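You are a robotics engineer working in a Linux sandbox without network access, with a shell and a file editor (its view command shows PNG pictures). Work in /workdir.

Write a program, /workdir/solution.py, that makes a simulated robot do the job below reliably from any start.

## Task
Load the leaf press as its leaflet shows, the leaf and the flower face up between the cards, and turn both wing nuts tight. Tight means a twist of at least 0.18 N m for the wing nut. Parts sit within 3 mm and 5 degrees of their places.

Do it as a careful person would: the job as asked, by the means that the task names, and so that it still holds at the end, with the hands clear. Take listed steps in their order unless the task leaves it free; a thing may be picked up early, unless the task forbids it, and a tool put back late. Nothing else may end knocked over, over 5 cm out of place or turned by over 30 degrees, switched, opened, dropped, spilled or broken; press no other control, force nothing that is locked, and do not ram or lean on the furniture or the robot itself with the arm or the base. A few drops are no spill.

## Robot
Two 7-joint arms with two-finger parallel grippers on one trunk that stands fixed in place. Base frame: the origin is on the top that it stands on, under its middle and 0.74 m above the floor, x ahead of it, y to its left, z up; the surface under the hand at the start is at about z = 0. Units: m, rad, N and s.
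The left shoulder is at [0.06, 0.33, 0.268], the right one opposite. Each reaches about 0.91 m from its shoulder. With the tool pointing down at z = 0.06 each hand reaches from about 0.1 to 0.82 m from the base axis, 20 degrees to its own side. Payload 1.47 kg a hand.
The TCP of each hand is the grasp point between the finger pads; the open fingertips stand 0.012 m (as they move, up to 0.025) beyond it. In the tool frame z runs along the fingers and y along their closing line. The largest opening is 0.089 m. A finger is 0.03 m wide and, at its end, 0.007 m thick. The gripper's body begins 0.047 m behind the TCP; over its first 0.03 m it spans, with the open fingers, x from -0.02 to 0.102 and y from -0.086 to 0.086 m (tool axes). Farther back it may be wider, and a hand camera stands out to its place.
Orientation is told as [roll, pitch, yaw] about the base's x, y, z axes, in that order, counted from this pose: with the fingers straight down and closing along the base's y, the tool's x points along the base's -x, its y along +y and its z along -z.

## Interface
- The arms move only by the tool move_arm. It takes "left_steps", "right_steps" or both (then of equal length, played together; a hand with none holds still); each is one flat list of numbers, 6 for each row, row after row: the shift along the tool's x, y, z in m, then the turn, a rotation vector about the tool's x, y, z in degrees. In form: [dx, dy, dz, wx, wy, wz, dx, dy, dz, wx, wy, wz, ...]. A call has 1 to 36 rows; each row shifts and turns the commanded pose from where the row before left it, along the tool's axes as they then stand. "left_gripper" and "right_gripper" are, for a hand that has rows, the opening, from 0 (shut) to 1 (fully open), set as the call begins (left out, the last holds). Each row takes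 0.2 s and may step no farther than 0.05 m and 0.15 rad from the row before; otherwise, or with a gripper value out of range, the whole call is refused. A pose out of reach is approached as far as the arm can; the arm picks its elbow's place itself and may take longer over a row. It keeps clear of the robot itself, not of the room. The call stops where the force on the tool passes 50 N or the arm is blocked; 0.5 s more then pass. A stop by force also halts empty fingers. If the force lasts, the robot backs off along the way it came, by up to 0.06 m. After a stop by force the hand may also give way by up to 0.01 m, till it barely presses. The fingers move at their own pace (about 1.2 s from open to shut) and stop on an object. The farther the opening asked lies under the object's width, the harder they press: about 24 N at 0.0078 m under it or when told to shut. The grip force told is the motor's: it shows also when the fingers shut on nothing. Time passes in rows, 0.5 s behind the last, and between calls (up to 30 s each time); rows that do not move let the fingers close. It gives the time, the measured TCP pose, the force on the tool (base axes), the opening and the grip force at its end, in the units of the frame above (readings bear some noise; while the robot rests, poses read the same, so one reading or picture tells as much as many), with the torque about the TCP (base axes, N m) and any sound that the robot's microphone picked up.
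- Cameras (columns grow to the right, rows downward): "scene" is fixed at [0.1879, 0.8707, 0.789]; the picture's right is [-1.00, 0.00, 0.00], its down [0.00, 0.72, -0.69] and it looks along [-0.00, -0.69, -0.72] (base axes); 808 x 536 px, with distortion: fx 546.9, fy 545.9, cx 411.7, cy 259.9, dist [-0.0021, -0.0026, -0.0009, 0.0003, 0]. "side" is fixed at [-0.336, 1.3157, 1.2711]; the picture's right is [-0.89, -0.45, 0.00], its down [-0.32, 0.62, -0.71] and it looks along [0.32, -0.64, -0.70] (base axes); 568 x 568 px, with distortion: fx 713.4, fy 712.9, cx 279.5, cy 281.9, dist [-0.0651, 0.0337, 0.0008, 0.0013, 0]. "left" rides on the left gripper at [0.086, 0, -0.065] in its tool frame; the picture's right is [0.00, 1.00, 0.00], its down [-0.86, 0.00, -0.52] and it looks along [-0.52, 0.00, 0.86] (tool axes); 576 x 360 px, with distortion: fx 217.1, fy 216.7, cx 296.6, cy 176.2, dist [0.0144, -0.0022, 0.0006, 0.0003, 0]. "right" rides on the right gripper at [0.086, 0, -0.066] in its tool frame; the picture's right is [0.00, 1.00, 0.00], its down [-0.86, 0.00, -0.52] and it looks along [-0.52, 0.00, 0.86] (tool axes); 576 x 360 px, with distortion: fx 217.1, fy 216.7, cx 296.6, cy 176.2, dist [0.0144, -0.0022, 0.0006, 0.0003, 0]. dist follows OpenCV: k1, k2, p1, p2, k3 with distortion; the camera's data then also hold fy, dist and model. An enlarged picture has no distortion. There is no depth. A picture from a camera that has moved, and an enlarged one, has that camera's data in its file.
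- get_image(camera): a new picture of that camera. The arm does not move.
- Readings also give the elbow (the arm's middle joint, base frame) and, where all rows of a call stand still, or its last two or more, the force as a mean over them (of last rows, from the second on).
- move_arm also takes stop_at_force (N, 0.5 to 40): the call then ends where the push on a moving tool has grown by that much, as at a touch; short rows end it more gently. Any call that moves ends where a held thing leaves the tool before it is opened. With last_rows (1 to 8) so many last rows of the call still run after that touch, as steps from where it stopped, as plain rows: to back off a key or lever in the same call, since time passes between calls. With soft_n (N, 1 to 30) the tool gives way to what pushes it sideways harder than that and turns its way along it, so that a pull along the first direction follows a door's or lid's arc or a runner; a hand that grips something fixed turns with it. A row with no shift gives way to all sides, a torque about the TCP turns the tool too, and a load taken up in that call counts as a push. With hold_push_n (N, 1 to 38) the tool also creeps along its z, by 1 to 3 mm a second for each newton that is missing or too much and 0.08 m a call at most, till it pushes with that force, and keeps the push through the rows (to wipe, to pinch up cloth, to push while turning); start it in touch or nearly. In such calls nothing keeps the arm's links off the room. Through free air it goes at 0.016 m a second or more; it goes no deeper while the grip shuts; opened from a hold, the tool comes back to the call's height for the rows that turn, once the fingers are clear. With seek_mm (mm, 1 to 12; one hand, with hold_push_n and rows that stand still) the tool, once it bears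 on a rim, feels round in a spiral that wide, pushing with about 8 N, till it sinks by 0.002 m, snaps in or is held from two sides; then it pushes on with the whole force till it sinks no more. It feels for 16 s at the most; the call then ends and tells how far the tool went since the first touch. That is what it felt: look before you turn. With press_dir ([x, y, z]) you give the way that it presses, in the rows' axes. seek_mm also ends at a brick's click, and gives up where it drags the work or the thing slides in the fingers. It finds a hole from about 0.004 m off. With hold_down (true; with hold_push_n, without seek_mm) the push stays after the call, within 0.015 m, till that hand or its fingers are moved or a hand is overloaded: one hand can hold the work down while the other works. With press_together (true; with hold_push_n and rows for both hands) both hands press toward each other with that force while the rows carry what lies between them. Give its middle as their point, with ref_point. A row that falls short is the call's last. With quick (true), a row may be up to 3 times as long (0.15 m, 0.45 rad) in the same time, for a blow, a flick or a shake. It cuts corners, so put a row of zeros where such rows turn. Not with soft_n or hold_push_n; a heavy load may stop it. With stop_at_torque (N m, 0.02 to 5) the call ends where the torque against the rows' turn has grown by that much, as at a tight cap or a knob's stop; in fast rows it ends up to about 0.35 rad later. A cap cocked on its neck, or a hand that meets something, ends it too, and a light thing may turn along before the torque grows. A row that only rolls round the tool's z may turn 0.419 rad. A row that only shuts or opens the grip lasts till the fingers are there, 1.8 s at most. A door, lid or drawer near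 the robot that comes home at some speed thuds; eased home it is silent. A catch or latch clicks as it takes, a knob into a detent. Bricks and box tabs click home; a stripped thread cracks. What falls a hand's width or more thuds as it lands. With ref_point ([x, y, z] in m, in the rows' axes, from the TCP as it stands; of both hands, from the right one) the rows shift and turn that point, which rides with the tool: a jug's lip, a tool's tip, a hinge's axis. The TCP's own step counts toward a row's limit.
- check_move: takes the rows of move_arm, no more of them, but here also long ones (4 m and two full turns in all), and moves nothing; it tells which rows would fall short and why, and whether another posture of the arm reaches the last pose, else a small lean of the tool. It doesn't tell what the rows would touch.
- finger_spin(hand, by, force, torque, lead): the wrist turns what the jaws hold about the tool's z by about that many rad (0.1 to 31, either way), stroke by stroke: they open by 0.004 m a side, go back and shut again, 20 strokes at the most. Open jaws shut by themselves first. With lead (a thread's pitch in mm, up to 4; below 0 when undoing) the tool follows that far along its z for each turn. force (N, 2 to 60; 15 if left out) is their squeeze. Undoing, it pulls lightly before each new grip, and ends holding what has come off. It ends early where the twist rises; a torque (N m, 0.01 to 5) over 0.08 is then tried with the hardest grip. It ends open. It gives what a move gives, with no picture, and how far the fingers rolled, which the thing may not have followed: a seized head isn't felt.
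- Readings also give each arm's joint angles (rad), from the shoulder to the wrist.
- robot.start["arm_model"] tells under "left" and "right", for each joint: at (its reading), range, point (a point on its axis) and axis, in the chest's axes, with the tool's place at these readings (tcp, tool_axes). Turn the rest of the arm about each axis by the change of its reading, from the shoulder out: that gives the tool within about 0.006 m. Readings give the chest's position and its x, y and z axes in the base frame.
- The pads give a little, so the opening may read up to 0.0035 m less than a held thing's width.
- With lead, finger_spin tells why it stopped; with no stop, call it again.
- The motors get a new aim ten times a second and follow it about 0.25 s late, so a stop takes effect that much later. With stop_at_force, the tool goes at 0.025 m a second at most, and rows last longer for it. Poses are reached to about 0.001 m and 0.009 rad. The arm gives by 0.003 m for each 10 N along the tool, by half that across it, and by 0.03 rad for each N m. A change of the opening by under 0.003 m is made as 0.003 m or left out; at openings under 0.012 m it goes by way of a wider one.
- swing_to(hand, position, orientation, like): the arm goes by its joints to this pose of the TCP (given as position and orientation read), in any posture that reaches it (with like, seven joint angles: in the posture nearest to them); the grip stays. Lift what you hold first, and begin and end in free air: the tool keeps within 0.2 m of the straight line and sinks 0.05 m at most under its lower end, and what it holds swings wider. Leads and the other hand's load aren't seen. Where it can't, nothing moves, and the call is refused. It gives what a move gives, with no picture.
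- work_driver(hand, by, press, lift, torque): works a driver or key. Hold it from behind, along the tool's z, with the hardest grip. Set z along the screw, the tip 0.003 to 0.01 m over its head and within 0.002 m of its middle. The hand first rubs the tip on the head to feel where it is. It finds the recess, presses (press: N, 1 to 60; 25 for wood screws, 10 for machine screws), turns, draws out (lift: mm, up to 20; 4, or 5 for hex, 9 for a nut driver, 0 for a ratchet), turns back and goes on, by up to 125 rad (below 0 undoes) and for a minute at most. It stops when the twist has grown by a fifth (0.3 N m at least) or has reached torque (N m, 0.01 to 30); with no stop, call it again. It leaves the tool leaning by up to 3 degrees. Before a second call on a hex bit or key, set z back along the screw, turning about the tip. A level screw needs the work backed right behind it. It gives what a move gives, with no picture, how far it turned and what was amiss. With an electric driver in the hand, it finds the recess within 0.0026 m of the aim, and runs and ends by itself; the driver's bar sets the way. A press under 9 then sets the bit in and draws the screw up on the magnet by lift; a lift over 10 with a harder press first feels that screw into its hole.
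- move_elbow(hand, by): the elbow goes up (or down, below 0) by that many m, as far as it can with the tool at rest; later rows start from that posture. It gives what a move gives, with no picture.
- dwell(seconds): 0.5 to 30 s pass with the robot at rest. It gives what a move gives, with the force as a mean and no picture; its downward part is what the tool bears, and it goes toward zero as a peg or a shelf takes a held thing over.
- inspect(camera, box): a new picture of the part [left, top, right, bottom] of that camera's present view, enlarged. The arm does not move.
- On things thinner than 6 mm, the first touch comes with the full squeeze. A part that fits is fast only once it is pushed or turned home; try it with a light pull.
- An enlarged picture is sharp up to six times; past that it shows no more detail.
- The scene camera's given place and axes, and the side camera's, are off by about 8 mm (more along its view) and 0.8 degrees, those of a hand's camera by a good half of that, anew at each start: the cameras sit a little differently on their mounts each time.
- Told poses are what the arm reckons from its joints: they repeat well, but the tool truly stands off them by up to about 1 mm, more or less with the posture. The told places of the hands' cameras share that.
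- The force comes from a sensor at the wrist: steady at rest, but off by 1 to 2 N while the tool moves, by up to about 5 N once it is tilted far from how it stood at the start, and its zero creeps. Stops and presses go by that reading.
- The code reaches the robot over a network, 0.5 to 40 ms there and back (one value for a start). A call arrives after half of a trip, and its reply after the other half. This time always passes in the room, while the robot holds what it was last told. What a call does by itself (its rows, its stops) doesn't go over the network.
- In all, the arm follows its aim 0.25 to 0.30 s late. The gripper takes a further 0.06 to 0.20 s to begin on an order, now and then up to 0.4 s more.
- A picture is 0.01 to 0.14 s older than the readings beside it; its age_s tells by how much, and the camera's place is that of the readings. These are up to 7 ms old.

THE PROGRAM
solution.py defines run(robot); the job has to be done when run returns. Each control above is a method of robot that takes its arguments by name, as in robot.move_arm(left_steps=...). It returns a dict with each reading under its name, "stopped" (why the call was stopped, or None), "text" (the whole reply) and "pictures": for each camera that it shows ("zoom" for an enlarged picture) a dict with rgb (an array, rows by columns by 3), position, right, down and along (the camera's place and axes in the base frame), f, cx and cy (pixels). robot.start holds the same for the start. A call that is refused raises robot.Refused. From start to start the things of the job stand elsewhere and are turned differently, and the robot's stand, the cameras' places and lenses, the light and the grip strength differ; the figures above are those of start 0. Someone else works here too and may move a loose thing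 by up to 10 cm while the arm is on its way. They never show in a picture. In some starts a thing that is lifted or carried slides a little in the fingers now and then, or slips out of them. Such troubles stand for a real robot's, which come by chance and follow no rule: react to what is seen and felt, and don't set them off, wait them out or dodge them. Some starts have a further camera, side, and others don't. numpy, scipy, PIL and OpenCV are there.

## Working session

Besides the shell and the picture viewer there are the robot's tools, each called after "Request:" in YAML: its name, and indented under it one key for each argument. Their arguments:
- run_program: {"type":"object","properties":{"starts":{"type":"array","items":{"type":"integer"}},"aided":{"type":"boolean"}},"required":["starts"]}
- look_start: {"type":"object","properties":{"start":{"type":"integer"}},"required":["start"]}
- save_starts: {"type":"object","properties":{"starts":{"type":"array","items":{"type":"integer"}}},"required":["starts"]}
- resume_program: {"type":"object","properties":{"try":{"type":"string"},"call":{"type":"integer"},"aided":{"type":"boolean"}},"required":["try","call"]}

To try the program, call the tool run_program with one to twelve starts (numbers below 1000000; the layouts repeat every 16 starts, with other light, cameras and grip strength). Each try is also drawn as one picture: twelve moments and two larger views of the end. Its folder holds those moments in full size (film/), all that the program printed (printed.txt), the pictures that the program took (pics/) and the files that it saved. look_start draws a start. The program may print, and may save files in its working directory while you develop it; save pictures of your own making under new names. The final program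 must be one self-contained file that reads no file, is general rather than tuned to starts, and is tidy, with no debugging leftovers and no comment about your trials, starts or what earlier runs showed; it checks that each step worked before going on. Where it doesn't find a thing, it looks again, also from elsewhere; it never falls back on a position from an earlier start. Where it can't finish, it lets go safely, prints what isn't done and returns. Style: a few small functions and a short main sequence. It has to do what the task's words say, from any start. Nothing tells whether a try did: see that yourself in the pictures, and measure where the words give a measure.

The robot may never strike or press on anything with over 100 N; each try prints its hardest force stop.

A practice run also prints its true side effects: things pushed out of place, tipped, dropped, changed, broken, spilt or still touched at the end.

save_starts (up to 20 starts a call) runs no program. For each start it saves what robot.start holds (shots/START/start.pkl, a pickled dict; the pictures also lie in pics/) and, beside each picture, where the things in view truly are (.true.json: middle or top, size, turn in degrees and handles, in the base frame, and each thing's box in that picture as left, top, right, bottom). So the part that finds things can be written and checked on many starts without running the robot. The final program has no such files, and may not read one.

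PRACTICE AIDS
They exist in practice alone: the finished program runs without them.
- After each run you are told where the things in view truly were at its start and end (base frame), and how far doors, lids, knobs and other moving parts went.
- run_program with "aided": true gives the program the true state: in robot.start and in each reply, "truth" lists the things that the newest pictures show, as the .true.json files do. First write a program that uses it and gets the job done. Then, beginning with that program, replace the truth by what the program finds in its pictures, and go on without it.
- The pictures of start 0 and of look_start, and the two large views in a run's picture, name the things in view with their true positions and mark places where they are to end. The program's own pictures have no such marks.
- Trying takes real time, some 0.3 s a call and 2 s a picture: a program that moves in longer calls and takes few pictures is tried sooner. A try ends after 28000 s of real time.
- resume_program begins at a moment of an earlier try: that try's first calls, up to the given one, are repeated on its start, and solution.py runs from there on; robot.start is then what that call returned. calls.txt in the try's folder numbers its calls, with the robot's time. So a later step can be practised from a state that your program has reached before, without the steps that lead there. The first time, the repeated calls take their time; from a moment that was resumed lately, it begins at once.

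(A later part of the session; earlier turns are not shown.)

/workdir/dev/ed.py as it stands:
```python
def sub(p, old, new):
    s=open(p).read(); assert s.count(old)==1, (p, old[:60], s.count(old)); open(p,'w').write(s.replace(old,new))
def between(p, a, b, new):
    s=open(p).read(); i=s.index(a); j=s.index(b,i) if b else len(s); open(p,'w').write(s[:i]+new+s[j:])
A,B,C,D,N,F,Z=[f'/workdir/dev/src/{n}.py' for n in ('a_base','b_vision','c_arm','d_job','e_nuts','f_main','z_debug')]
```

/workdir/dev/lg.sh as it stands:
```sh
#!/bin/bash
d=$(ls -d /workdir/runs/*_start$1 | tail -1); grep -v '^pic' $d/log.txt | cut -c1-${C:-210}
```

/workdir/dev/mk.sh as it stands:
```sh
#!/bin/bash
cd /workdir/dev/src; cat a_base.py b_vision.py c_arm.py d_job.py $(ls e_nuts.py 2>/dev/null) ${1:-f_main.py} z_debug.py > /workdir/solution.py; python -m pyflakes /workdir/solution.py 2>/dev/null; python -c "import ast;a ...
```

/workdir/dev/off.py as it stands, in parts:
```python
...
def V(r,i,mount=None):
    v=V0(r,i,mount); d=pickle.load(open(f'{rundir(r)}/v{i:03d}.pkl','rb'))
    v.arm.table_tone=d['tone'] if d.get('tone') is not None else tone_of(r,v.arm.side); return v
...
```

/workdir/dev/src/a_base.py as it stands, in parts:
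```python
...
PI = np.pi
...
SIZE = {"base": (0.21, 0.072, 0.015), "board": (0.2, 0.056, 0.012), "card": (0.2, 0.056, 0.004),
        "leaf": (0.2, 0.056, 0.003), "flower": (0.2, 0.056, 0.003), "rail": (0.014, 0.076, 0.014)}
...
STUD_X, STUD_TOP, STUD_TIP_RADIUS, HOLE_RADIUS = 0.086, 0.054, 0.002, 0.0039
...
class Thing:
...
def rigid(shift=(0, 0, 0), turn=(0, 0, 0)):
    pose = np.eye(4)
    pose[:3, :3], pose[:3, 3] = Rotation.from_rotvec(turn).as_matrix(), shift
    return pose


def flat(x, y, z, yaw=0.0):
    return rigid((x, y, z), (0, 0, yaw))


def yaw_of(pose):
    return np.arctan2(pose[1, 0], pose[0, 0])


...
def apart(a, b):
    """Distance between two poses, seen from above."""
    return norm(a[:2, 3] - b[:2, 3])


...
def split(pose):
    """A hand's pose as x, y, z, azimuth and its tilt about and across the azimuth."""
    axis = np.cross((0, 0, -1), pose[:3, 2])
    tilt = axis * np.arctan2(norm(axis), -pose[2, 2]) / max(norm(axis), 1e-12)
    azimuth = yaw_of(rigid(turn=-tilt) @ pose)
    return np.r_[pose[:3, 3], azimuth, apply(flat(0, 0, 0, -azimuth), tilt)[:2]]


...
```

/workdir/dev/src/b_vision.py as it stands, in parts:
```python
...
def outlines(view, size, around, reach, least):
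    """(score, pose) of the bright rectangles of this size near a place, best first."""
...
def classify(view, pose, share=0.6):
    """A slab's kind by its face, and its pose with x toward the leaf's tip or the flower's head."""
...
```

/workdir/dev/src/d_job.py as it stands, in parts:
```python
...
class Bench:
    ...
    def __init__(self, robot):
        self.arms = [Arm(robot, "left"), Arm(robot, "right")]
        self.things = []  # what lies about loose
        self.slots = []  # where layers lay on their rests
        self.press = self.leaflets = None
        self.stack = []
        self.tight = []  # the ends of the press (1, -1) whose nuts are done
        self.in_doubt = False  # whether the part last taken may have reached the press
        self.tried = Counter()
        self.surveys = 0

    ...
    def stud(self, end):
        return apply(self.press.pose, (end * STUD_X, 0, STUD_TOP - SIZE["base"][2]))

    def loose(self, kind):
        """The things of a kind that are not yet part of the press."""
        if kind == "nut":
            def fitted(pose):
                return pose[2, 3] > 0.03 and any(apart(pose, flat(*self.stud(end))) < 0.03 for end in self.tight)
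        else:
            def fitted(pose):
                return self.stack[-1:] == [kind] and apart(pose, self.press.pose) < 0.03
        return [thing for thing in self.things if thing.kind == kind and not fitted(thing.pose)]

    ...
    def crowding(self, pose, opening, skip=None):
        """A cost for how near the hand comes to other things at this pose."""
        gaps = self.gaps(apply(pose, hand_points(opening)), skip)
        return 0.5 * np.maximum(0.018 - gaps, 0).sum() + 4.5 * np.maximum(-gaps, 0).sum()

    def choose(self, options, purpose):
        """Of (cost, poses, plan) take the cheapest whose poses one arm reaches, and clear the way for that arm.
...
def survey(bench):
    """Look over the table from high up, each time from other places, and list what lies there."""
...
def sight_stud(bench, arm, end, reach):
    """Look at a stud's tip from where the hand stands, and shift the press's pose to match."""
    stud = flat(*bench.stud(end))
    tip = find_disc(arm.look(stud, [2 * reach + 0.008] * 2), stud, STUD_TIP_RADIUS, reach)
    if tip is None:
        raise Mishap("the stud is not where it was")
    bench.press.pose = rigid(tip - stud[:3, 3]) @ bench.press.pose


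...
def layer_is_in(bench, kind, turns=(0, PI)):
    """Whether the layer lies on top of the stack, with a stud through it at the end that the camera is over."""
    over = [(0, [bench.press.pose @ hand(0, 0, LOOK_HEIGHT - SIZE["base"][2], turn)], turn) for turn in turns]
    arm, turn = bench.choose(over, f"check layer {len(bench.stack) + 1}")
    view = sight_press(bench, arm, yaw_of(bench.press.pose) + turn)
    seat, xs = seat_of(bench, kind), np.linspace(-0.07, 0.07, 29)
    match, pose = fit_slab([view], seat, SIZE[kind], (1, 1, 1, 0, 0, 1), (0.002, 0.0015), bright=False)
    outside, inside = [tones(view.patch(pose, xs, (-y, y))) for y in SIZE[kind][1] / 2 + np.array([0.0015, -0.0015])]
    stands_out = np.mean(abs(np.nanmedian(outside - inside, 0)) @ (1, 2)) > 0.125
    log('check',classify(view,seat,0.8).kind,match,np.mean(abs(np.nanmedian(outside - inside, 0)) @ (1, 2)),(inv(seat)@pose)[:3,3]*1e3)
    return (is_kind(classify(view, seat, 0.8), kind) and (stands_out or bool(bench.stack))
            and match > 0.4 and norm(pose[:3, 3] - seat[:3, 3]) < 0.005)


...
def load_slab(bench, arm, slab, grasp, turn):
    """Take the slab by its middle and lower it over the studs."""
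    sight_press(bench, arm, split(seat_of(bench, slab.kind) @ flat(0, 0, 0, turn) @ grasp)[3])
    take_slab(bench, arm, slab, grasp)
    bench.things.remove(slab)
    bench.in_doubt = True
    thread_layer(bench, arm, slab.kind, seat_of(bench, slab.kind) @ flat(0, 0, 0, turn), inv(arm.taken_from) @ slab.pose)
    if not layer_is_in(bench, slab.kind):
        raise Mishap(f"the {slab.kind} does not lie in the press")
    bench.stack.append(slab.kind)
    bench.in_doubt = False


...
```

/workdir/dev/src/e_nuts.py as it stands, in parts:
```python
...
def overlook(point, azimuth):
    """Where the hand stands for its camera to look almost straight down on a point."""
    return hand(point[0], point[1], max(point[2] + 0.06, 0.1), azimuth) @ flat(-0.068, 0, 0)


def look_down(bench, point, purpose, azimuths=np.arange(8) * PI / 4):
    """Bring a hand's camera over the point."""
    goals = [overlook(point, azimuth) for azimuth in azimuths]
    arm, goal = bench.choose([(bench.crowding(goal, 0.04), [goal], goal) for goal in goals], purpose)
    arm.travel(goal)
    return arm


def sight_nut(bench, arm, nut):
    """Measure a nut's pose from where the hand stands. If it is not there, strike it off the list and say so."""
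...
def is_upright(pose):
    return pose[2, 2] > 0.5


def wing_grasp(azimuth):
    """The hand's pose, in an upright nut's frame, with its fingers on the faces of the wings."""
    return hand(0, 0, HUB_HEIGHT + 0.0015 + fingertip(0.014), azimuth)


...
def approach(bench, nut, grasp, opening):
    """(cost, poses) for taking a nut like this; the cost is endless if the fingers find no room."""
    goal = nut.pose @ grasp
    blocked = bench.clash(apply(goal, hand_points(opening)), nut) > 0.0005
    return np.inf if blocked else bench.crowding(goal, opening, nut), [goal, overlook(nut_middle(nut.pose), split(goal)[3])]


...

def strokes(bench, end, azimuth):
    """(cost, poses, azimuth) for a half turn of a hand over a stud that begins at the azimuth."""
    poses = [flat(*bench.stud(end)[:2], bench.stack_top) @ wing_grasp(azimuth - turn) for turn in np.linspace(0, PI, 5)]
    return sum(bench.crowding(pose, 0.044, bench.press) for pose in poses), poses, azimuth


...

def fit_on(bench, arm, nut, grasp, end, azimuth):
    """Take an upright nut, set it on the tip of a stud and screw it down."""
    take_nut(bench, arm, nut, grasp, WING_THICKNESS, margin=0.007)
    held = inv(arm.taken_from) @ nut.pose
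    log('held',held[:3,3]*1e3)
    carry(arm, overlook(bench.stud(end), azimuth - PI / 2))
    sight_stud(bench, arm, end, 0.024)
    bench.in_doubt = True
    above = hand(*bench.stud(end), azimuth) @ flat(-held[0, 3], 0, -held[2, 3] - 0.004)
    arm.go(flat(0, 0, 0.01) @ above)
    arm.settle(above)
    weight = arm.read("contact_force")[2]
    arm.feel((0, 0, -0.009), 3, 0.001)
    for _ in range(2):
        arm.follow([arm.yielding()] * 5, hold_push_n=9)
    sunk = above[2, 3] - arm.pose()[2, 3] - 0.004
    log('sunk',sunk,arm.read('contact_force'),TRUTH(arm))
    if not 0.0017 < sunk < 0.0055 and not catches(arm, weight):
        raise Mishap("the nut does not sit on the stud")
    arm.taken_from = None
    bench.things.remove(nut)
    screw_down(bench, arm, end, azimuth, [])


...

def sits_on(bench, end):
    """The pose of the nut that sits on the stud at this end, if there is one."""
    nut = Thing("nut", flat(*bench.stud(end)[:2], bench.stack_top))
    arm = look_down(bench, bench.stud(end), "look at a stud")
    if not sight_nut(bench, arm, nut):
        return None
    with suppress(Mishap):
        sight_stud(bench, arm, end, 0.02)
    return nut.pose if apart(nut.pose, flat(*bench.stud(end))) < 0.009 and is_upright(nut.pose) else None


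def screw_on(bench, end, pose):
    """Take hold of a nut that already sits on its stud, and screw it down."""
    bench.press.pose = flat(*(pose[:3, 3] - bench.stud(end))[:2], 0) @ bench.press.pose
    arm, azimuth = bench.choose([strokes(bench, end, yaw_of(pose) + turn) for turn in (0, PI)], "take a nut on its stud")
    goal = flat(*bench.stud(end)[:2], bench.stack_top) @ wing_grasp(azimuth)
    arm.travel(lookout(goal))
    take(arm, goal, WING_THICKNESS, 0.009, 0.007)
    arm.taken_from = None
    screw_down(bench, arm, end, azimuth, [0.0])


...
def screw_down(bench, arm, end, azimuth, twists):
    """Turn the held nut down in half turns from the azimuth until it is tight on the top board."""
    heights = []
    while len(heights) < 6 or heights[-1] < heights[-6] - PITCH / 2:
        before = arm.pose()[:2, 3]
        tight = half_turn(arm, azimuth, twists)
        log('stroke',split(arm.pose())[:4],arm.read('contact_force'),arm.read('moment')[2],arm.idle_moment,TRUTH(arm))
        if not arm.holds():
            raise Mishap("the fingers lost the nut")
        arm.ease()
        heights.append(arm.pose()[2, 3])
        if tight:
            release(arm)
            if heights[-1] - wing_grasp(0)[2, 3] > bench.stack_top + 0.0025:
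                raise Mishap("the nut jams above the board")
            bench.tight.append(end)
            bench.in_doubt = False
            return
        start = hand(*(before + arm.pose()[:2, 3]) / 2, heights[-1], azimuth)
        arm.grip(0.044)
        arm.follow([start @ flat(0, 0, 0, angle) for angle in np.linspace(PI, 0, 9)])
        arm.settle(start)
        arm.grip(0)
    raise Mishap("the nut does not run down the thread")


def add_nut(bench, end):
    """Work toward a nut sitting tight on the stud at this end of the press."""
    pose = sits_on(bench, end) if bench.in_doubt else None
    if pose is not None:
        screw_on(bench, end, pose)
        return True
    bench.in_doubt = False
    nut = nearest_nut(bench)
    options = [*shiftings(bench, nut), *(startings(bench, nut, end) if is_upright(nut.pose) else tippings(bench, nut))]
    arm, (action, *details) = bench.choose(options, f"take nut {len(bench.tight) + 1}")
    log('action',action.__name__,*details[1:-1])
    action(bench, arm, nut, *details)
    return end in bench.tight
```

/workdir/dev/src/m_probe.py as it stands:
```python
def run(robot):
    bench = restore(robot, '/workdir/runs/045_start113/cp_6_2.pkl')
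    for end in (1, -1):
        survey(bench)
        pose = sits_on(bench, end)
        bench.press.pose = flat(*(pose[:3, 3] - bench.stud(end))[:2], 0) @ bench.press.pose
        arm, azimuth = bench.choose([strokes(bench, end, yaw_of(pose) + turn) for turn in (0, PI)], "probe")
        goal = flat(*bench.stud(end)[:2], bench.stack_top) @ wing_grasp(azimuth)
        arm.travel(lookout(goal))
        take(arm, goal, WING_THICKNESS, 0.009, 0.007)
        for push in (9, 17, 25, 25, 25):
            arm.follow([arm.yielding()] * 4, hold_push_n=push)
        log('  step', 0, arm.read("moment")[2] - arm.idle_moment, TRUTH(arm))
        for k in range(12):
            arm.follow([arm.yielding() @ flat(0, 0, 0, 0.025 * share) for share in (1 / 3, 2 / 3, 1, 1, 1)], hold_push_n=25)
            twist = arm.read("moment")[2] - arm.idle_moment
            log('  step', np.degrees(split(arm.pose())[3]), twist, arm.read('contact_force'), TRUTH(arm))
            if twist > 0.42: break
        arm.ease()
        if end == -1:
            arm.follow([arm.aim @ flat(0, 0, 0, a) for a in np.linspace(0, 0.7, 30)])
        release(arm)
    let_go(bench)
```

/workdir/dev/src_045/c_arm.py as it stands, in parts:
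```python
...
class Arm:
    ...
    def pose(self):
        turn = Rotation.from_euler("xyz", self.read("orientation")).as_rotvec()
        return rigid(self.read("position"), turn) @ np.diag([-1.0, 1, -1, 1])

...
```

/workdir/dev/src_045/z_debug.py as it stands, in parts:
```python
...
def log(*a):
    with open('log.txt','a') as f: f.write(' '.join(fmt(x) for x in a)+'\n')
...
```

Request:
resume_program:
  try: "045_start113"
  call: 927
  aided: true

```text
start 113: the program crashed; ended at 1503 s after 42 calls; force stops 0; side effects: none; picture: runs/047_start113/film.png
truly, at the start (base frame, m): press base middle [0.194, -0.086, 0.027], turned -88.0 degrees; corrugated card middle [0.287, 0.158, 0.016], turned 0.0 degrees; leaf blotter middle [0.245, -0.374, 0.016], turned -13.0 degrees; corrugated card middle [0.287, 0.244, 0.016], turned 0.0 degrees; flower blotter middle [0.287, 0.072, 0.016], turned 0.0 degrees; corrugated card middle [0.264, -0.29, 0.016], turned -13.0 degrees; top board middle [0.278, 0.391, 0.015], turned -146.0 degrees; wing nut middle [0.333, -0.049, 0.007], turned 55.0 degrees; wing nut middle [0.327, -0.2, 0.007], turned -145.0 degrees; leaf press leaflet middle [0.558, -0.059, 0.133], turned -92.0 degrees; long slatted rest middle [0.287, 0.201, 0.007], turned -90.0 degrees; short slatted rest middle [0.255, -0.332, 0.007], turned -103.0 degrees; root brew flagon middle [0.327, -0.525, 0.068], turned -90.0 degrees; airlock bell middle [0.202, -0.475, 0.016], turned -90.0 degrees
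truly, at the end (base frame, m): press base middle [0.192, -0.088, 0.027], turned -99.0 degrees; corrugated card middle [0.192, -0.088, 0.032], turned -99.0 degrees; leaf blotter middle [0.192, -0.088, 0.021], turned -100.0 degrees; corrugated card middle [0.192, -0.088, 0.025], turned -99.0 degrees; flower blotter middle [0.193, -0.088, 0.028], turned -99.0 degrees; corrugated card middle [0.193, -0.087, 0.018], turned 81.0 degrees; top board middle [0.192, -0.088, 0.04], turned 81.0 degrees; wing nut middle [0.178, -0.173, 0.055], turned -112.0 degrees; wing nut middle [0.206, -0.003, 0.055], turned 143.0 degrees; short slatted rest middle [0.255, -0.332, 0.007], turned -103.0 degrees; red airlock middle [0.367, -0.702, 0.051], turned -90.0 degrees; leaf press leaflet middle [0.558, -0.059, 0.133], turned -92.0 degrees; long slatted rest middle [0.287, 0.201, 0.007], turned -90.0 degrees; airlock block middle [0.367, -0.74, 0.017], turned -90.0 degrees; root brew flagon middle [0.327, -0.525, 0.068], turned -90.0 degrees; yellow airlock cap middle [0.367, -0.61, 0.006], turned -90.0 degrees
Traceback (most recent call last):
  File "solution.py", line 1535, in run
    bench.press.pose = flat(*(pose[:3, 3] - bench.stud(end))[:2], 0) @ bench.press.pose
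                              ~~~~^^^^^^^
TypeError: 'NoneType' object is not subscriptable
```

```bash
cd /workdir/dev; ./lg.sh 113 | cut -c1-200
```

```text
survey nut 0.00(135,-167,0) base 0.00(210,-97,-87)
choose look at a stud left 0.003692 [ 0.2142 -0.1154  0.114  -1.5708 -0.      0.    ] 1
nut 0.765 [ 0.1773 -0.1733  0.045 ] 68.65 [0. 0. 1.]
stud 0.5185 -4.9 -14.2
```

```bash
cd /workdir/dev; python - <<'EOF'
from off import *
for i in range(6):
    v=V('047',i)
    for sc,p in outlines(v,SIZE['board'],(0.3,v.tool[1,3],0.045),0.3,0.5):
        print(i,round(sc,2),p[:2,3],round(np.degrees(yaw_of(p))),classify(v,p).kind)
EOF
python off.py 047 2 0 3
```

```text
0 0.74 [0.0475 0.3094] 159 unknown
0 0.68 [0.3075 0.1944] 90 unknown
0 0.66 [ 0.42   -0.0706] 90 unknown
0 0.63 [ 0.1075 -0.0356] 18 unknown
0 0.62 [0.5025 0.0569] 87 unknown
0 0.62 [ 0.42   -0.1181] 90 unknown
0 0.61 [ 0.4225 -0.0206] 90 unknown
0 0.6 [ 0.5    -0.0256] 87 unknown
0 0.6 [0.4225 0.0494] 90 unknown
0 0.59 [0.085  0.2969] 159 unknown
0 0.59 [ 0.06   -0.0506] 24 unknown
0 0.57 [ 0.495  -0.1106] 87 unknown
0 0.56 [ 0.14   -0.0281] 12 unknown
0 0.55 [0.3075 0.2594] 93 unknown
0 0.54 [0.155  0.2794] 174 unknown
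0 0.53 [ 0.1925 -0.0906] 81 unknown
0 0.52 [0.205  0.4294] 0 unknown
0 0.52 [0.42   0.3569] 90 unknown
0 0.51 [ 0.4925 -0.1481] 87 unknown
0 0.51 [0.4225 0.1169] 93 unknown
0 0.5 [0.335  0.1944] 90 unknown
1 0.69 [0.31  0.218] 90 unknown
1 0.69 [0.3175 0.533 ] 3 unknown
1 0.69 [0.265 0.678] 0 unknown
1 0.65 [0.28  0.533] 0 unknown
1 0.63 [0.1875 0.533 ] 177 unknown
1 0.62 [0.365 0.533] 0 unknown
1 0.61 [0.2525 0.5255] 6 unknown
1 0.58 [0.1525 0.5355] 0 flower
1 0.56 [0.1225 0.5155] 177 unknown
1 0.56 [0.4025 0.533 ] 0 unknown
1 0.55 [0.4425 0.533 ] 0 flower
1 0.52 [0.07  0.553] 156 flower
1 0.52 [0.3075 0.288 ] 93 unknown
1 0.5 [0.    0.388] 6 unknown
2 0.67 [0.2075 0.4859] 0 unknown
2 0.66 [0.2525 0.6234] 0 leaf
2 0.65 [0.28   0.5559] 0 flower
2 0.64 [0.32   0.5534] 0 unknown
2 0.63 [0.345  0.5534] 0 unknown
2 0.62 [0.2625 0.8909] 174 card
2 0.61 [0.1725 0.9334] 144 flower
2 0.6 [0.275  0.6684] 0 leaf
2 0.6 [0.2525 0.7134] 177 unknown
2 0.6 [0.3175 0.8884] 0 card
2 0.6 [0.1975 0.9184] 144 unknown
2 0.59 [0.405  0.5584] 3 flower
2 0.56 [0.4425 0.5609] 3 flower
2 0.56 [0.2525 0.5559] 177 flower
2 0.55 [0.26   0.4859] 0 unknown
2 0.55 [0.2775 0.7584] 0 unknown
2 0.55 [0.1425 0.4859] 3 unknown
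2 0.54 [0.515  0.6384] 90 flower
2 0.54 [0.3175 0.7084] 177 unknown
2 0.53 [0.2425 0.7584] 0 unknown
2 0.52 [0.3175 0.7584] 3 unknown
2 0.52 [0.1225 0.8009] 0 flower
2 0.52 [0.32   0.6259] 0 unknown
2 0.51 [0.2975 0.6234] 0 unknown
2 0.51 [0.05   0.7384] 90 unknown
2 0.5 [0.35   0.4859] 0 unknown
3 0.75 [0.31   0.1818] 90 unknown
3 0.66 [ 0.42   -0.0807] 90 unknown
3 0.64 [ 0.205  -0.0207] 78 board
3 0.64 [ 0.1925 -0.0857] 81 board
3 0.63 [ 0.42   -0.1307] 90 unknown
3 0.63 [ 0.42   -0.1757] 90 unknown
3 0.63 [0.4225 0.0368] 90 unknown
3 0.58 [0.3075 0.2468] 93 unknown
3 0.56 [ 0.4975 -0.0207] 87 unknown
3 0.55 [0.31   0.1218] 90 unknown
3 0.55 [0.5025 0.0668] 87 unknown
3 0.54 [0.225  0.1293] 90 unknown
3 0.53 [0.5    0.0168] 87 unknown
3 0.53 [ 0.495  -0.1032] 87 unknown
3 0.53 [0.4225 0.1018] 93 unknown
3 0.53 [0.135  0.1293] 90 unknown
3 0.51 [ 0.4975 -0.0607] 87 unknown
4 0.72 [ 0.195  -0.0874] 78 board
4 0.72 [ 0.185  -0.1299] 84 board
4 0.68 [ 0.42   -0.1099] 90 unknown
4 0.66 [ 0.42   -0.0724] 90 unknown
4 0.62 [0.4975 0.0301] 87 unknown
4 0.58 [0.42   0.0076] 90 unknown
4 0.56 [ 0.22   -0.0999] 81 board
4 0.54 [ 0.2775 -0.2699] 90 unknown
4 0.51 [0.4125 0.0726] 96 unknown
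4 0.5 [ 0.2025 -0.2724] 81 unknown
5 0.64 [ 0.03   -0.2455] 156 unknown
5 0.62 [ 0.435  -0.7505] 90 unknown
5 0.61 [ 0.435  -0.6855] 90 unknown
5 0.61 [ 0.0675 -0.263 ] 156 unknown
5 0.59 [ 0.3575 -0.658 ] 93 unknown
5 0.59 [ 0.28  -0.623] 90 unknown
5 0.57 [ 0.2775 -0.523 ] 90 unknown
5 0.56 [ 0.1075 -0.2805] 156 unknown
5 0.56 [ 0.35   -0.6855] 87 unknown
5 0.55 [ 0.21   -0.7155] 33 unknown
5 0.54 [ 0.49   -0.1905] 87 unknown
5 0.54 [ 0.56  -0.403] 90 unknown
5 0.51 [ 0.2775 -0.478 ] 90 unknown
5 0.51 [ 0.28   -0.7605] 90 unknown
5 0.51 [ 0.1375 -0.538 ] 90 unknown
5 0.5 [ 0.02  -0.348] 165 unknown
5 0.5 [ 0.28  -0.583] 90 unknown
```

View /workdir/dev/a.png

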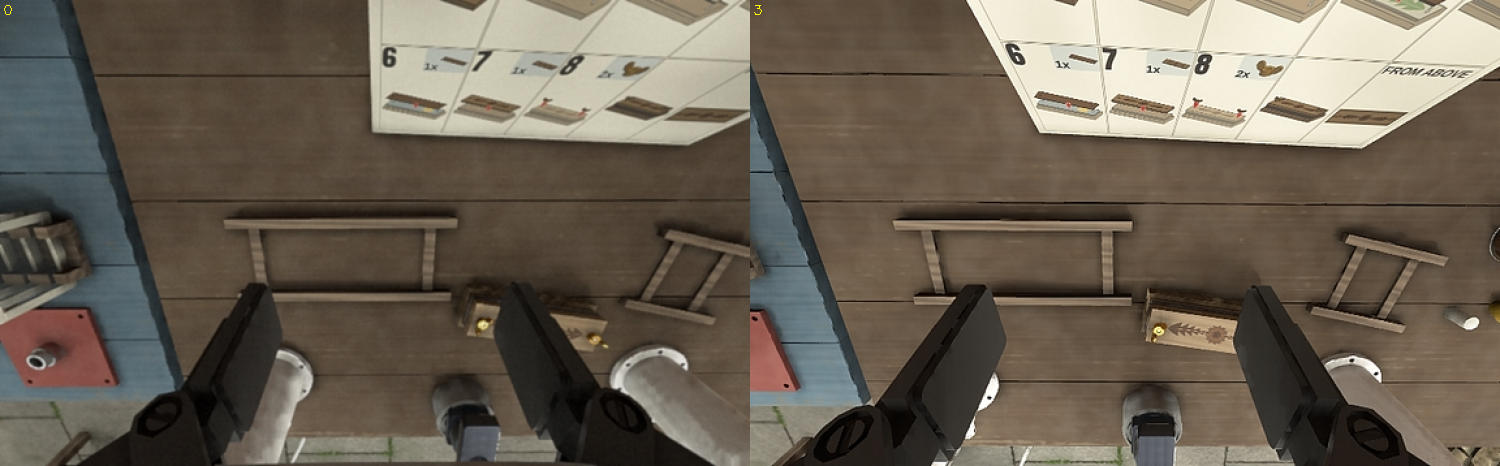

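```bash
cd /workdir/dev; cat > e3.py <<'EOF'
from ed import *
sub(D,'''    def loose(self, kind):''','''    def place_stud(self, end, point):
        """Move the press's pose so that a stud stands at the point. It pivots about a nut that is tight."""
        way = end * (point - self.stud(-end)) if -end in self.tight else self.press.pose[:3, 0]
        self.press.pose = flat(*point[:2], SIZE["base"][2], np.arctan2(way[1], way[0])) @ flat(-end * STUD_X, 0, 0)

    def loose(self, kind):''')
sub(D,'''    bench.press.pose = rigid(tip - stud[:3, 3]) @ bench.press.pose
''','''    bench.place_stud(end, tip)
''')
sub(D,'''and shift the press's pose to match''','''and move the press's pose to match''')
sub(D,'''whether the part last taken may have reached the press''','''whether the layer last taken may have reached the press''')
sub(D,'''norm(pose[:3, 3] - seat[:3, 3]) < 0.005)''','''norm(pose[:3, 3] - seat[:3, 3]) < 0.008)''')
sub(N,'''    bench.in_doubt = True
''','')
sub(N,'''            bench.in_doubt = False
''','')
between(N,'def sits_on(','def screw_on','''def sits_on(bench, end):
    """Find the stud at this end of the press anew. Gives the pose of the nut that sits on it, if there is one."""
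    nut = Thing("nut", flat(*bench.stud(end)[:2], bench.stack_top))
    arm = look_down(bench, bench.stud(end), "look at a stud")
    if not sight_nut(bench, arm, nut):
        sight_stud(bench, arm, end, 0.04)
        return None
    with suppress(Mishap):
        sight_stud(bench, arm, end, 0.04)
    return nut.pose if apart(nut.pose, flat(*bench.stud(end))) < 0.009 and is_upright(nut.pose) else None


''')
sub(N,'''    bench.press.pose = flat(*(pose[:3, 3] - bench.stud(end))[:2], 0) @ bench.press.pose
''','''    bench.place_stud(end, pose[:3, 3])
''')
sub(N,'''        heights.append(arm.pose()[2, 3])
''','''        heights.append(arm.pose()[2, 3])
        bench.place_stud(end, arm.pose()[:3, 3])
''')
sub(N,'''    pose = sits_on(bench, end) if bench.in_doubt else None
''','''    pose = sits_on(bench, end)
''')
sub(N,'''    bench.in_doubt = False
''','')
P='/workdir/dev/src/m_probe.py'
sub(P,'''        survey(bench)
''','')
sub(P,'''    for end in (1, -1):
''','''    bench.press.pose = flat(0.192, -0.088, 0.015, np.radians(-99))
    for end in (1, -1):
''')
EOF
python e3.py; ./mk.sh m_probe.py
```

```text
(no output)
```

Request:
resume_program:
  try: "045_start113"
  call: 927
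  aided: true

```text
start 113: the program crashed; ended at 1434 s after 14 calls; force stops 0; side effects: none; picture: runs/048_start113/film.png
truly, at the start (base frame, m): press base middle [0.194, -0.086, 0.027], turned -88.0 degrees; corrugated card middle [0.287, 0.158, 0.016], turned 0.0 degrees; leaf blotter middle [0.245, -0.374, 0.016], turned -13.0 degrees; corrugated card middle [0.287, 0.244, 0.016], turned 0.0 degrees; flower blotter middle [0.287, 0.072, 0.016], turned 0.0 degrees; corrugated card middle [0.264, -0.29, 0.016], turned -13.0 degrees; top board middle [0.278, 0.391, 0.015], turned -146.0 degrees; wing nut middle [0.333, -0.049, 0.007], turned 55.0 degrees; wing nut middle [0.327, -0.2, 0.007], turned -145.0 degrees; leaf press leaflet middle [0.558, -0.059, 0.133], turned -92.0 degrees; long slatted rest middle [0.287, 0.201, 0.007], turned -90.0 degrees; short slatted rest middle [0.255, -0.332, 0.007], turned -103.0 degrees; root brew flagon middle [0.327, -0.525, 0.068], turned -90.0 degrees; airlock bell middle [0.202, -0.475, 0.016], turned -90.0 degrees
truly, at the end (base frame, m): press base middle [0.192, -0.088, 0.027], turned -99.0 degrees; corrugated card middle [0.192, -0.088, 0.032], turned -99.0 degrees; leaf blotter middle [0.192, -0.088, 0.021], turned -100.0 degrees; corrugated card middle [0.192, -0.088, 0.025], turned -99.0 degrees; flower blotter middle [0.193, -0.088, 0.028], turned -99.0 degrees; corrugated card middle [0.193, -0.087, 0.018], turned 81.0 degrees; top board middle [0.192, -0.088, 0.04], turned 81.0 degrees; wing nut middle [0.178, -0.173, 0.055], turned -112.0 degrees; wing nut middle [0.206, -0.003, 0.055], turned 143.0 degrees; short slatted rest middle [0.255, -0.332, 0.007],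 turned -103.0 degrees; red airlock middle [0.367, -0.702, 0.051], turned -90.0 degrees; long slatted rest middle [0.287, 0.201, 0.007], turned -90.0 degrees; airlock block middle [0.367, -0.74, 0.017], turned -90.0 degrees; root brew flagon middle [0.327, -0.525, 0.068], turned -90.0 degrees; yellow airlock cap middle [0.367, -0.61, 0.006], turned -90.0 degrees; leaf press leaflet middle [0.558, -0.059, 0.133], turned -92.0 degrees
Traceback (most recent call last):
  File "solution.py", line 1540, in run
    arm, azimuth = bench.choose([strokes(bench, end, yaw_of(pose) + turn) for turn in (0, PI)], "probe")
                   ~~~~~~~~~~~~^^^^^^^^^^^^^^^^^^^^^^^^^^^^^^^^^^^^^^^^^^^^^^^^^^^^^^^^^^^^^^^^^^^^^^^^^
  File "solution.py", line 785, in choose
    raise Mishap(f"no hand reaches to {purpose}")
<run_path>.Mishap: no hand reaches to probe
```

```bash
cd /workdir/dev; ./lg.sh 113 | cut -c1-200
```

```text
choose look at a stud left 0.001148 [ 0.1785 -0.1049  0.114  -1.5708 -0.      0.    ] 1
nut 0.8581 [ 0.1779 -0.1735  0.045 ] 68.68 [0. 0. 1.]
stud 0.9934 -0.5 -0.8
```

```bash
cd /workdir/dev; cat > e4.py <<'EOF'
from ed import *
between(N,'def strokes(','def fit_on','''def strokes(bench, end):
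    """(cost, poses, azimuth) for the half turns that a hand may make over a stud, each beginning at its azimuth."""
    for azimuth in np.arange(16) * PI / 8:
        poses = [flat(*bench.stud(end)[:2], bench.stack_top) @ wing_grasp(azimuth - turn) for turn in np.linspace(0, PI, 7)]
        yield sum(bench.crowding(pose, 0.044, bench.press) for pose in poses), poses, azimuth


def startings(bench, nut, end):
    """(cost, poses, plan) for taking an upright nut to the stud at this end of the press."""
    for turn, (stroke_cost, stroke, azimuth) in product((0, PI), strokes(bench, end)):
        cost, poses = approach(bench, nut, wing_grasp(turn), 0.01)
        yield (cost + stroke_cost, poses + [overlook(bench.stud(end), azimuth - PI / 2), *stroke],
               (fit_on, wing_grasp(turn), end, azimuth))


''')
sub(N,'''bench.choose([strokes(bench, end, yaw_of(pose) + turn) for turn in (0, PI)], "take a nut on its stud")
    goal = flat(*bench.stud(end)[:2], bench.stack_top) @ wing_grasp(azimuth)''','''bench.choose(strokes(bench, end), "take a nut on its stud")
    goal = flat(*bench.stud(end)[:2], bench.stack_top) @ wing_grasp(azimuth - (azimuth - yaw_of(pose)) % PI)''')
P='/workdir/dev/src/m_probe.py'
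sub(P,'''[strokes(bench, end, yaw_of(pose) + turn) for turn in (0, PI)]''','strokes(bench, end)')
sub(P,'wing_grasp(azimuth)','wing_grasp(azimuth - (azimuth - yaw_of(pose)) % PI)')
EOF
python e4.py; ./mk.sh m_probe.py
```

```text
(no output)
```

Request:
resume_program:
  try: "045_start113"
  call: 927
  aided: true

```text
start 113: the program crashed; ended at 1479 s after 37 calls; force stops 0; side effects: press nut1 is still touched; picture: runs/049_start113/film.png
truly, at the start (base frame, m): press base middle [0.194, -0.086, 0.027], turned -88.0 degrees; corrugated card middle [0.287, 0.158, 0.016], turned 0.0 degrees; leaf blotter middle [0.245, -0.374, 0.016], turned -13.0 degrees; corrugated card middle [0.287, 0.244, 0.016], turned 0.0 degrees; flower blotter middle [0.287, 0.072, 0.016], turned 0.0 degrees; corrugated card middle [0.264, -0.29, 0.016], turned -13.0 degrees; top board middle [0.278, 0.391, 0.015], turned -146.0 degrees; wing nut middle [0.333, -0.049, 0.007], turned 55.0 degrees; wing nut middle [0.327, -0.2, 0.007], turned -145.0 degrees; leaf press leaflet middle [0.558, -0.059, 0.133], turned -92.0 degrees; long slatted rest middle [0.287, 0.201, 0.007], turned -90.0 degrees; short slatted rest middle [0.255, -0.332, 0.007], turned -103.0 degrees; root brew flagon middle [0.327, -0.525, 0.068], turned -90.0 degrees; airlock bell middle [0.202, -0.475, 0.016], turned -90.0 degrees
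truly, at the end (base frame, m): press base middle [0.192, -0.086, 0.027], turned -99.0 degrees; corrugated card middle [0.192, -0.086, 0.032], turned -99.0 degrees; leaf blotter middle [0.192, -0.086, 0.021], turned -99.0 degrees; corrugated card middle [0.192, -0.086, 0.025], turned -99.0 degrees; flower blotter middle [0.193, -0.086, 0.028], turned -99.0 degrees; corrugated card middle [0.192, -0.085, 0.018], turned 81.0 degrees; top board middle [0.192, -0.086, 0.04], turned 81.0 degrees; wing nut middle [0.178, -0.171, 0.055], turned -111.0 degrees; wing nut middle [0.205, -0.001, 0.055], turned 144.0 degrees; short slatted rest middle [0.255, -0.332, 0.007], turned -103.0 degrees; mesh screen middle [0.307, 0.719, 0.06], turned 0.0 degrees; mesh screen middle [0.307, 0.683, 0.06], turned 0.0 degrees; mesh screen middle [0.307, 0.647, 0.06], turned 0.0 degrees; mesh screen middle [0.307, 0.611, 0.06], turned 0.0 degrees; airlock bell middle [0.202, -0.475, 0.016], turned -90.0 degrees; screen stand middle [0.307, 0.665, 0.018], turned -90.0 degrees
Traceback (most recent call last):
  File "solution.py", line 1545, in run
    arm.follow([arm.yielding()] * 4, hold_push_n=push)
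    ~~~~~~~~~~^^^^^^^^^^^^^^^^^^^^^^^^^^^^^^^^^^^^^^^^
  File "solution.py", line 571, in follow
    raise Mishap(f"the {self.side} arm stopped short: {stopped or 'out of reach'}")
<run_path>.Mishap: the right arm stopped short: out of reach
```

```bash
cd /workdir/dev; ./lg.sh 113 | cut -c1-200
```

```text
choose look at a stud left 0.001148 [ 0.1785 -0.1049  0.114  -1.5708 -0.      0.    ] 1
nut 0.8555 [ 0.1776 -0.1732  0.045 ] 68.63 [0. 0. 1.]
stud 0.9936 -0.8 -0.6
choose probe right 0.009905 [ 0.1776 -0.1732  0.0808  2.3562 -0.      0.    ] 7
took 0.0032 0.003 23.8 0 0 [-0.2 0.5 1.3]
 * 1479 right [ 0.178  -0.1716  0.0796  1.1966  0.     -0.002 ] [-4.7 -3.9 20.6] elb 0.4941  [right hand out of reach, approached as far as the arm can: row 1 (row 1: the arm would meet the robot's bo
```

```bash
cd /workdir/dev; grep -h 'robot' /workdir/runs/049_start113/log.txt | cut -c1-400; python - <<'EOF'
import glob,re,numpy as np
for d in sorted(glob.glob('/workdir/runs/04[2-5]_start*')):
    arm=None; out=[]
    for l in open(d+'/log.txt'):
        m=re.match(r'choose take (nut \d|a nut on its stud) (left|right)',l)
        if m: arm=m.group(2)
        if l.startswith('stroke'):
            q=[float(x) for x in re.search(r'\[(.*?)\]',l).group(1).split()]
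            s=1 if arm=='left' else -1
            last=(arm,round(np.hypot(q[0]-0.06,q[1]-s*0.33),3),round(np.hypot(q[0]-0.06,q[1]+s*0.33),3))
        if re.match('DONE (wing|N)',l): out.append(last)
    print(d[-12:],[(a,float(b),float(c)) for a,b,c in out])
EOF
grep -h "out of reach" /workdir/runs/04[0-5]*/log.txt | grep '^ \*' | sed -E 's/ +/ /g' | cut -c1-260
```

```text
 * 1479 right [ 0.178  -0.1716  0.0796  1.1966  0.     -0.002 ] [-4.7 -3.9 20.6] elb 0.4941  [right hand out of reach, approached as far as the arm can: row 1 (row 1: the arm would meet the robot's body; short by 0.0 m and 0.0 rad)]
/042_start88 [(None, 0.407, 0.364)]
/042_start89 []
/042_start91 []
/042_start92 []
043_start107 []
/043_start93 []
/043_start94 []
044_start107 []
/044_start93 [('right', 0.245, 0.542), ('right', 0.214, 0.449)]
/044_start94 []
045_start112 [('right', 0.419, 0.39), ('right', 0.419, 0.258)]
045_start113 [('right', 0.201, 0.525), ('left', 0.369, 0.355)]
045_start114 [('left', 0.562, 0.304), ('right', 0.217, 0.471)]
045_start115 [('right', 0.222, 0.531), ('left', 0.364, 0.362)]
045_start116 [('right', 0.535, 0.318), ('left', 0.196, 0.486)]
045_start117 [('left', 0.567, 0.252), ('right', 0.205, 0.463)]
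045_start118 [('right', 0.472, 0.367), ('right', 0.386, 0.293)]
045_start119 [('right', 0.445, 0.327), ('left', 0.466, 0.28)]
 * 671.3 left [ 0.1971 -0.0843 0.0874 -1.1306 0. 0.085 ] [-0.7 0.4 -1] elb 0.4141 [left hand out of reach, approached as far as the arm can: row 2 (row 2: joint 1 at its end (1 is at the shoulder); short by 0.004 m and 0.07 rad)]
 * 475.3 left [ 0.2703 0.3388 0.1431 -1.6908 0.2459 -0.0313] [-0.1 -0.2 0.1] elb 0.3732 [left hand out of reach, approached as far as the arm can: row 1 (row 1: the arm would meet the robot's body; short by 0.02 m and 0.0 rad)]
```

```bash
cd /workdir/dev; python - <<'EOF'
from ed import *
P='/workdir/dev/src/m_probe.py'
sub(P,'''    for end in (1, -1):
''','''    bench.tried["probe", "right"] = 30
    for end in (1, -1):
''')
EOF
./mk.sh m_probe.py
```

```text
(no output)
```

Request:
resume_program:
  try: "045_start113"
  call: 927
  aided: true

```text
start 113: the program ran to its end; ended at 1578 s after 129 calls; force stops 0; side effects: none; picture: runs/050_start113/film.png
truly, at the start (base frame, m): press base middle [0.194, -0.086, 0.027], turned -88.0 degrees; corrugated card middle [0.287, 0.158, 0.016], turned 0.0 degrees; leaf blotter middle [0.245, -0.374, 0.016], turned -13.0 degrees; corrugated card middle [0.287, 0.244, 0.016], turned 0.0 degrees; flower blotter middle [0.287, 0.072, 0.016], turned 0.0 degrees; corrugated card middle [0.264, -0.29, 0.016], turned -13.0 degrees; top board middle [0.278, 0.391, 0.015], turned -146.0 degrees; wing nut middle [0.333, -0.049, 0.007], turned 55.0 degrees; wing nut middle [0.327, -0.2, 0.007], turned -145.0 degrees; leaf press leaflet middle [0.558, -0.059, 0.133], turned -92.0 degrees; long slatted rest middle [0.287, 0.201, 0.007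], turned -90.0 degrees; short slatted rest middle [0.255, -0.332, 0.007], turned -103.0 degrees; root brew flagon middle [0.327, -0.525, 0.068], turned -90.0 degrees; airlock bell middle [0.202, -0.475, 0.016], turned -90.0 degrees
truly, at the end (base frame, m): press base middle [0.139, -0.054, 0.027], turned -142.0 degrees; corrugated card middle [0.139, -0.054, 0.032], turned -142.0 degrees; leaf blotter middle [0.139, -0.054, 0.021], turned -143.0 degrees; corrugated card middle [0.139, -0.055, 0.025], turned -143.0 degrees; flower blotter middle [0.14, -0.055, 0.028], turned -142.0 degrees; corrugated card middle [0.14, -0.054, 0.018], turned 38.0 degrees; top board middle [0.139, -0.054, 0.04], turned 38.0 degrees; wing nut middle [0.071, -0.106, 0.055], turned -156.0 degrees; wing nut middle [0.207, -0.001, 0.055], turned 85.0 degrees; long slatted rest middle [0.287, 0.201, 0.007], turned -90.0 degrees; leaf press leaflet middle [0.558, -0.059, 0.133], turned -92.0 degrees; red airlock middle [0.367, -0.702, 0.051], turned -90.0 degrees; airlock block middle [0.367, -0.74, 0.017], turned -90.0 degrees; root brew flagon middle [0.327, -0.525, 0.068], turned -90.0 degrees; short slatted rest middle [0.255, -0.332, 0.007], turned -103.0 degrees; yellow airlock cap middle [0.367, -0.61, 0.006], turned -90.0 degrees
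```

```bash
cd /workdir/dev; ./lg.sh 113 | cut -c1-200
```

```text
choose look at a stud left 0.001148 [ 0.1785 -0.1049  0.114  -1.5708 -0.      0.    ] 1
nut 0.8555 [ 0.1776 -0.1732  0.045 ] 68.63 [0. 0. 1.]
stud 0.9934 -0.8 -0.6
choose probe right 0.0399 [ 0.1776 -0.1732  0.0808  2.3562 -0.      0.    ] 36
took 0.0032 0.003 24 0 0 [0.4 1 0.9]
  step 0 0.08 [[[0.193 -0.087] -99] [[0.18 -0.172] -111]]
  step 67.58 0.16 [-3.2 -3.1 26.1] [[[0.193 -0.087] -99] [[0.18 -0.172] -112]]
  step 66.21 0.47 [-1.5 -1.1 25.2] [[[0.194 -0.087] -99] [[0.18 -0.171] -113]]
choose look at a stud right 0.0034 [ 0.1571 -0.0515  0.114   0.7854 -0.     -0.    ] 1
nut 0.8153 [ 0.2081 -0.0055  0.045 ] 141.7 [0. 0. 1.]
stud 0.9932 3.2 -2
choose probe left 0.006253 [ 0.2081 -0.0055  0.0808  0.3927 -0.      0.    ] 7
took 0.0032 0.003 24.3 0 0 [-0.2 -0.1 0.1]
  step 0 0.03 [[[0.193 -0.091] -101] [[0.209 -0.006] 142]]
  step -39.11 0.18 [-1.1 3.8 25.3] [[[0.193 -0.091] -101] [[0.209 -0.006] 141]]
  step -40.49 0.29 [-1.2 3.7 25.2] [[[0.193 -0.091] -101] [[0.209 -0.006] 140]]
  step -41.92 0.35 [-1.8 2.4 26.5] [[[0.193 -0.091] -101] [[0.209 -0.006] 139]]
  step -43.41 0.31 [-1.1 1.4 24.1] [[[0.193 -0.091] -101] [[0.209 -0.006] 137]]
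  step -44.73 0.29 [0.7 1.6 23.5] [[[0.192 -0.091] -101] [[0.209 -0.006] 136]]
  step -46.1 0.3 [0.4 0.3 24.8] [[[0.192 -0.091] -101] [[0.209 -0.007] 135]]
  step -47.59 0.32 [0.1 0.4 25.1] [[[0.192 -0.091] -101] [[0.209 -0.007] 133]]
  step -49.03 0.34 [0.2 0.3 25.1] [[[0.192 -0.091] -102] [[0.209 -0.007] 132]]
  step -50.29 0.33 [0.2 0.4 25.1] [[[0.192 -0.091] -102] [[0.209 -0.007] 131]]
  step -51.89 0.37 [0 0.4 25.1] [[[0.191 -0.091] -102] [[0.209 -0.007] 129]]
  step -53.44 0.39 [-2.1 0.5 25.5] [[[0.191 -0.091] -102] [[0.209 -0.007] 128]]
  step -54.58 0.38 [0 0.4 25.1] [[[0.19 -0.091] -103] [[0.209 -0.007] 126]]
```

```bash
cd /workdir/dev; ./mk.sh m_drop.py
```

```text
(no output)
```

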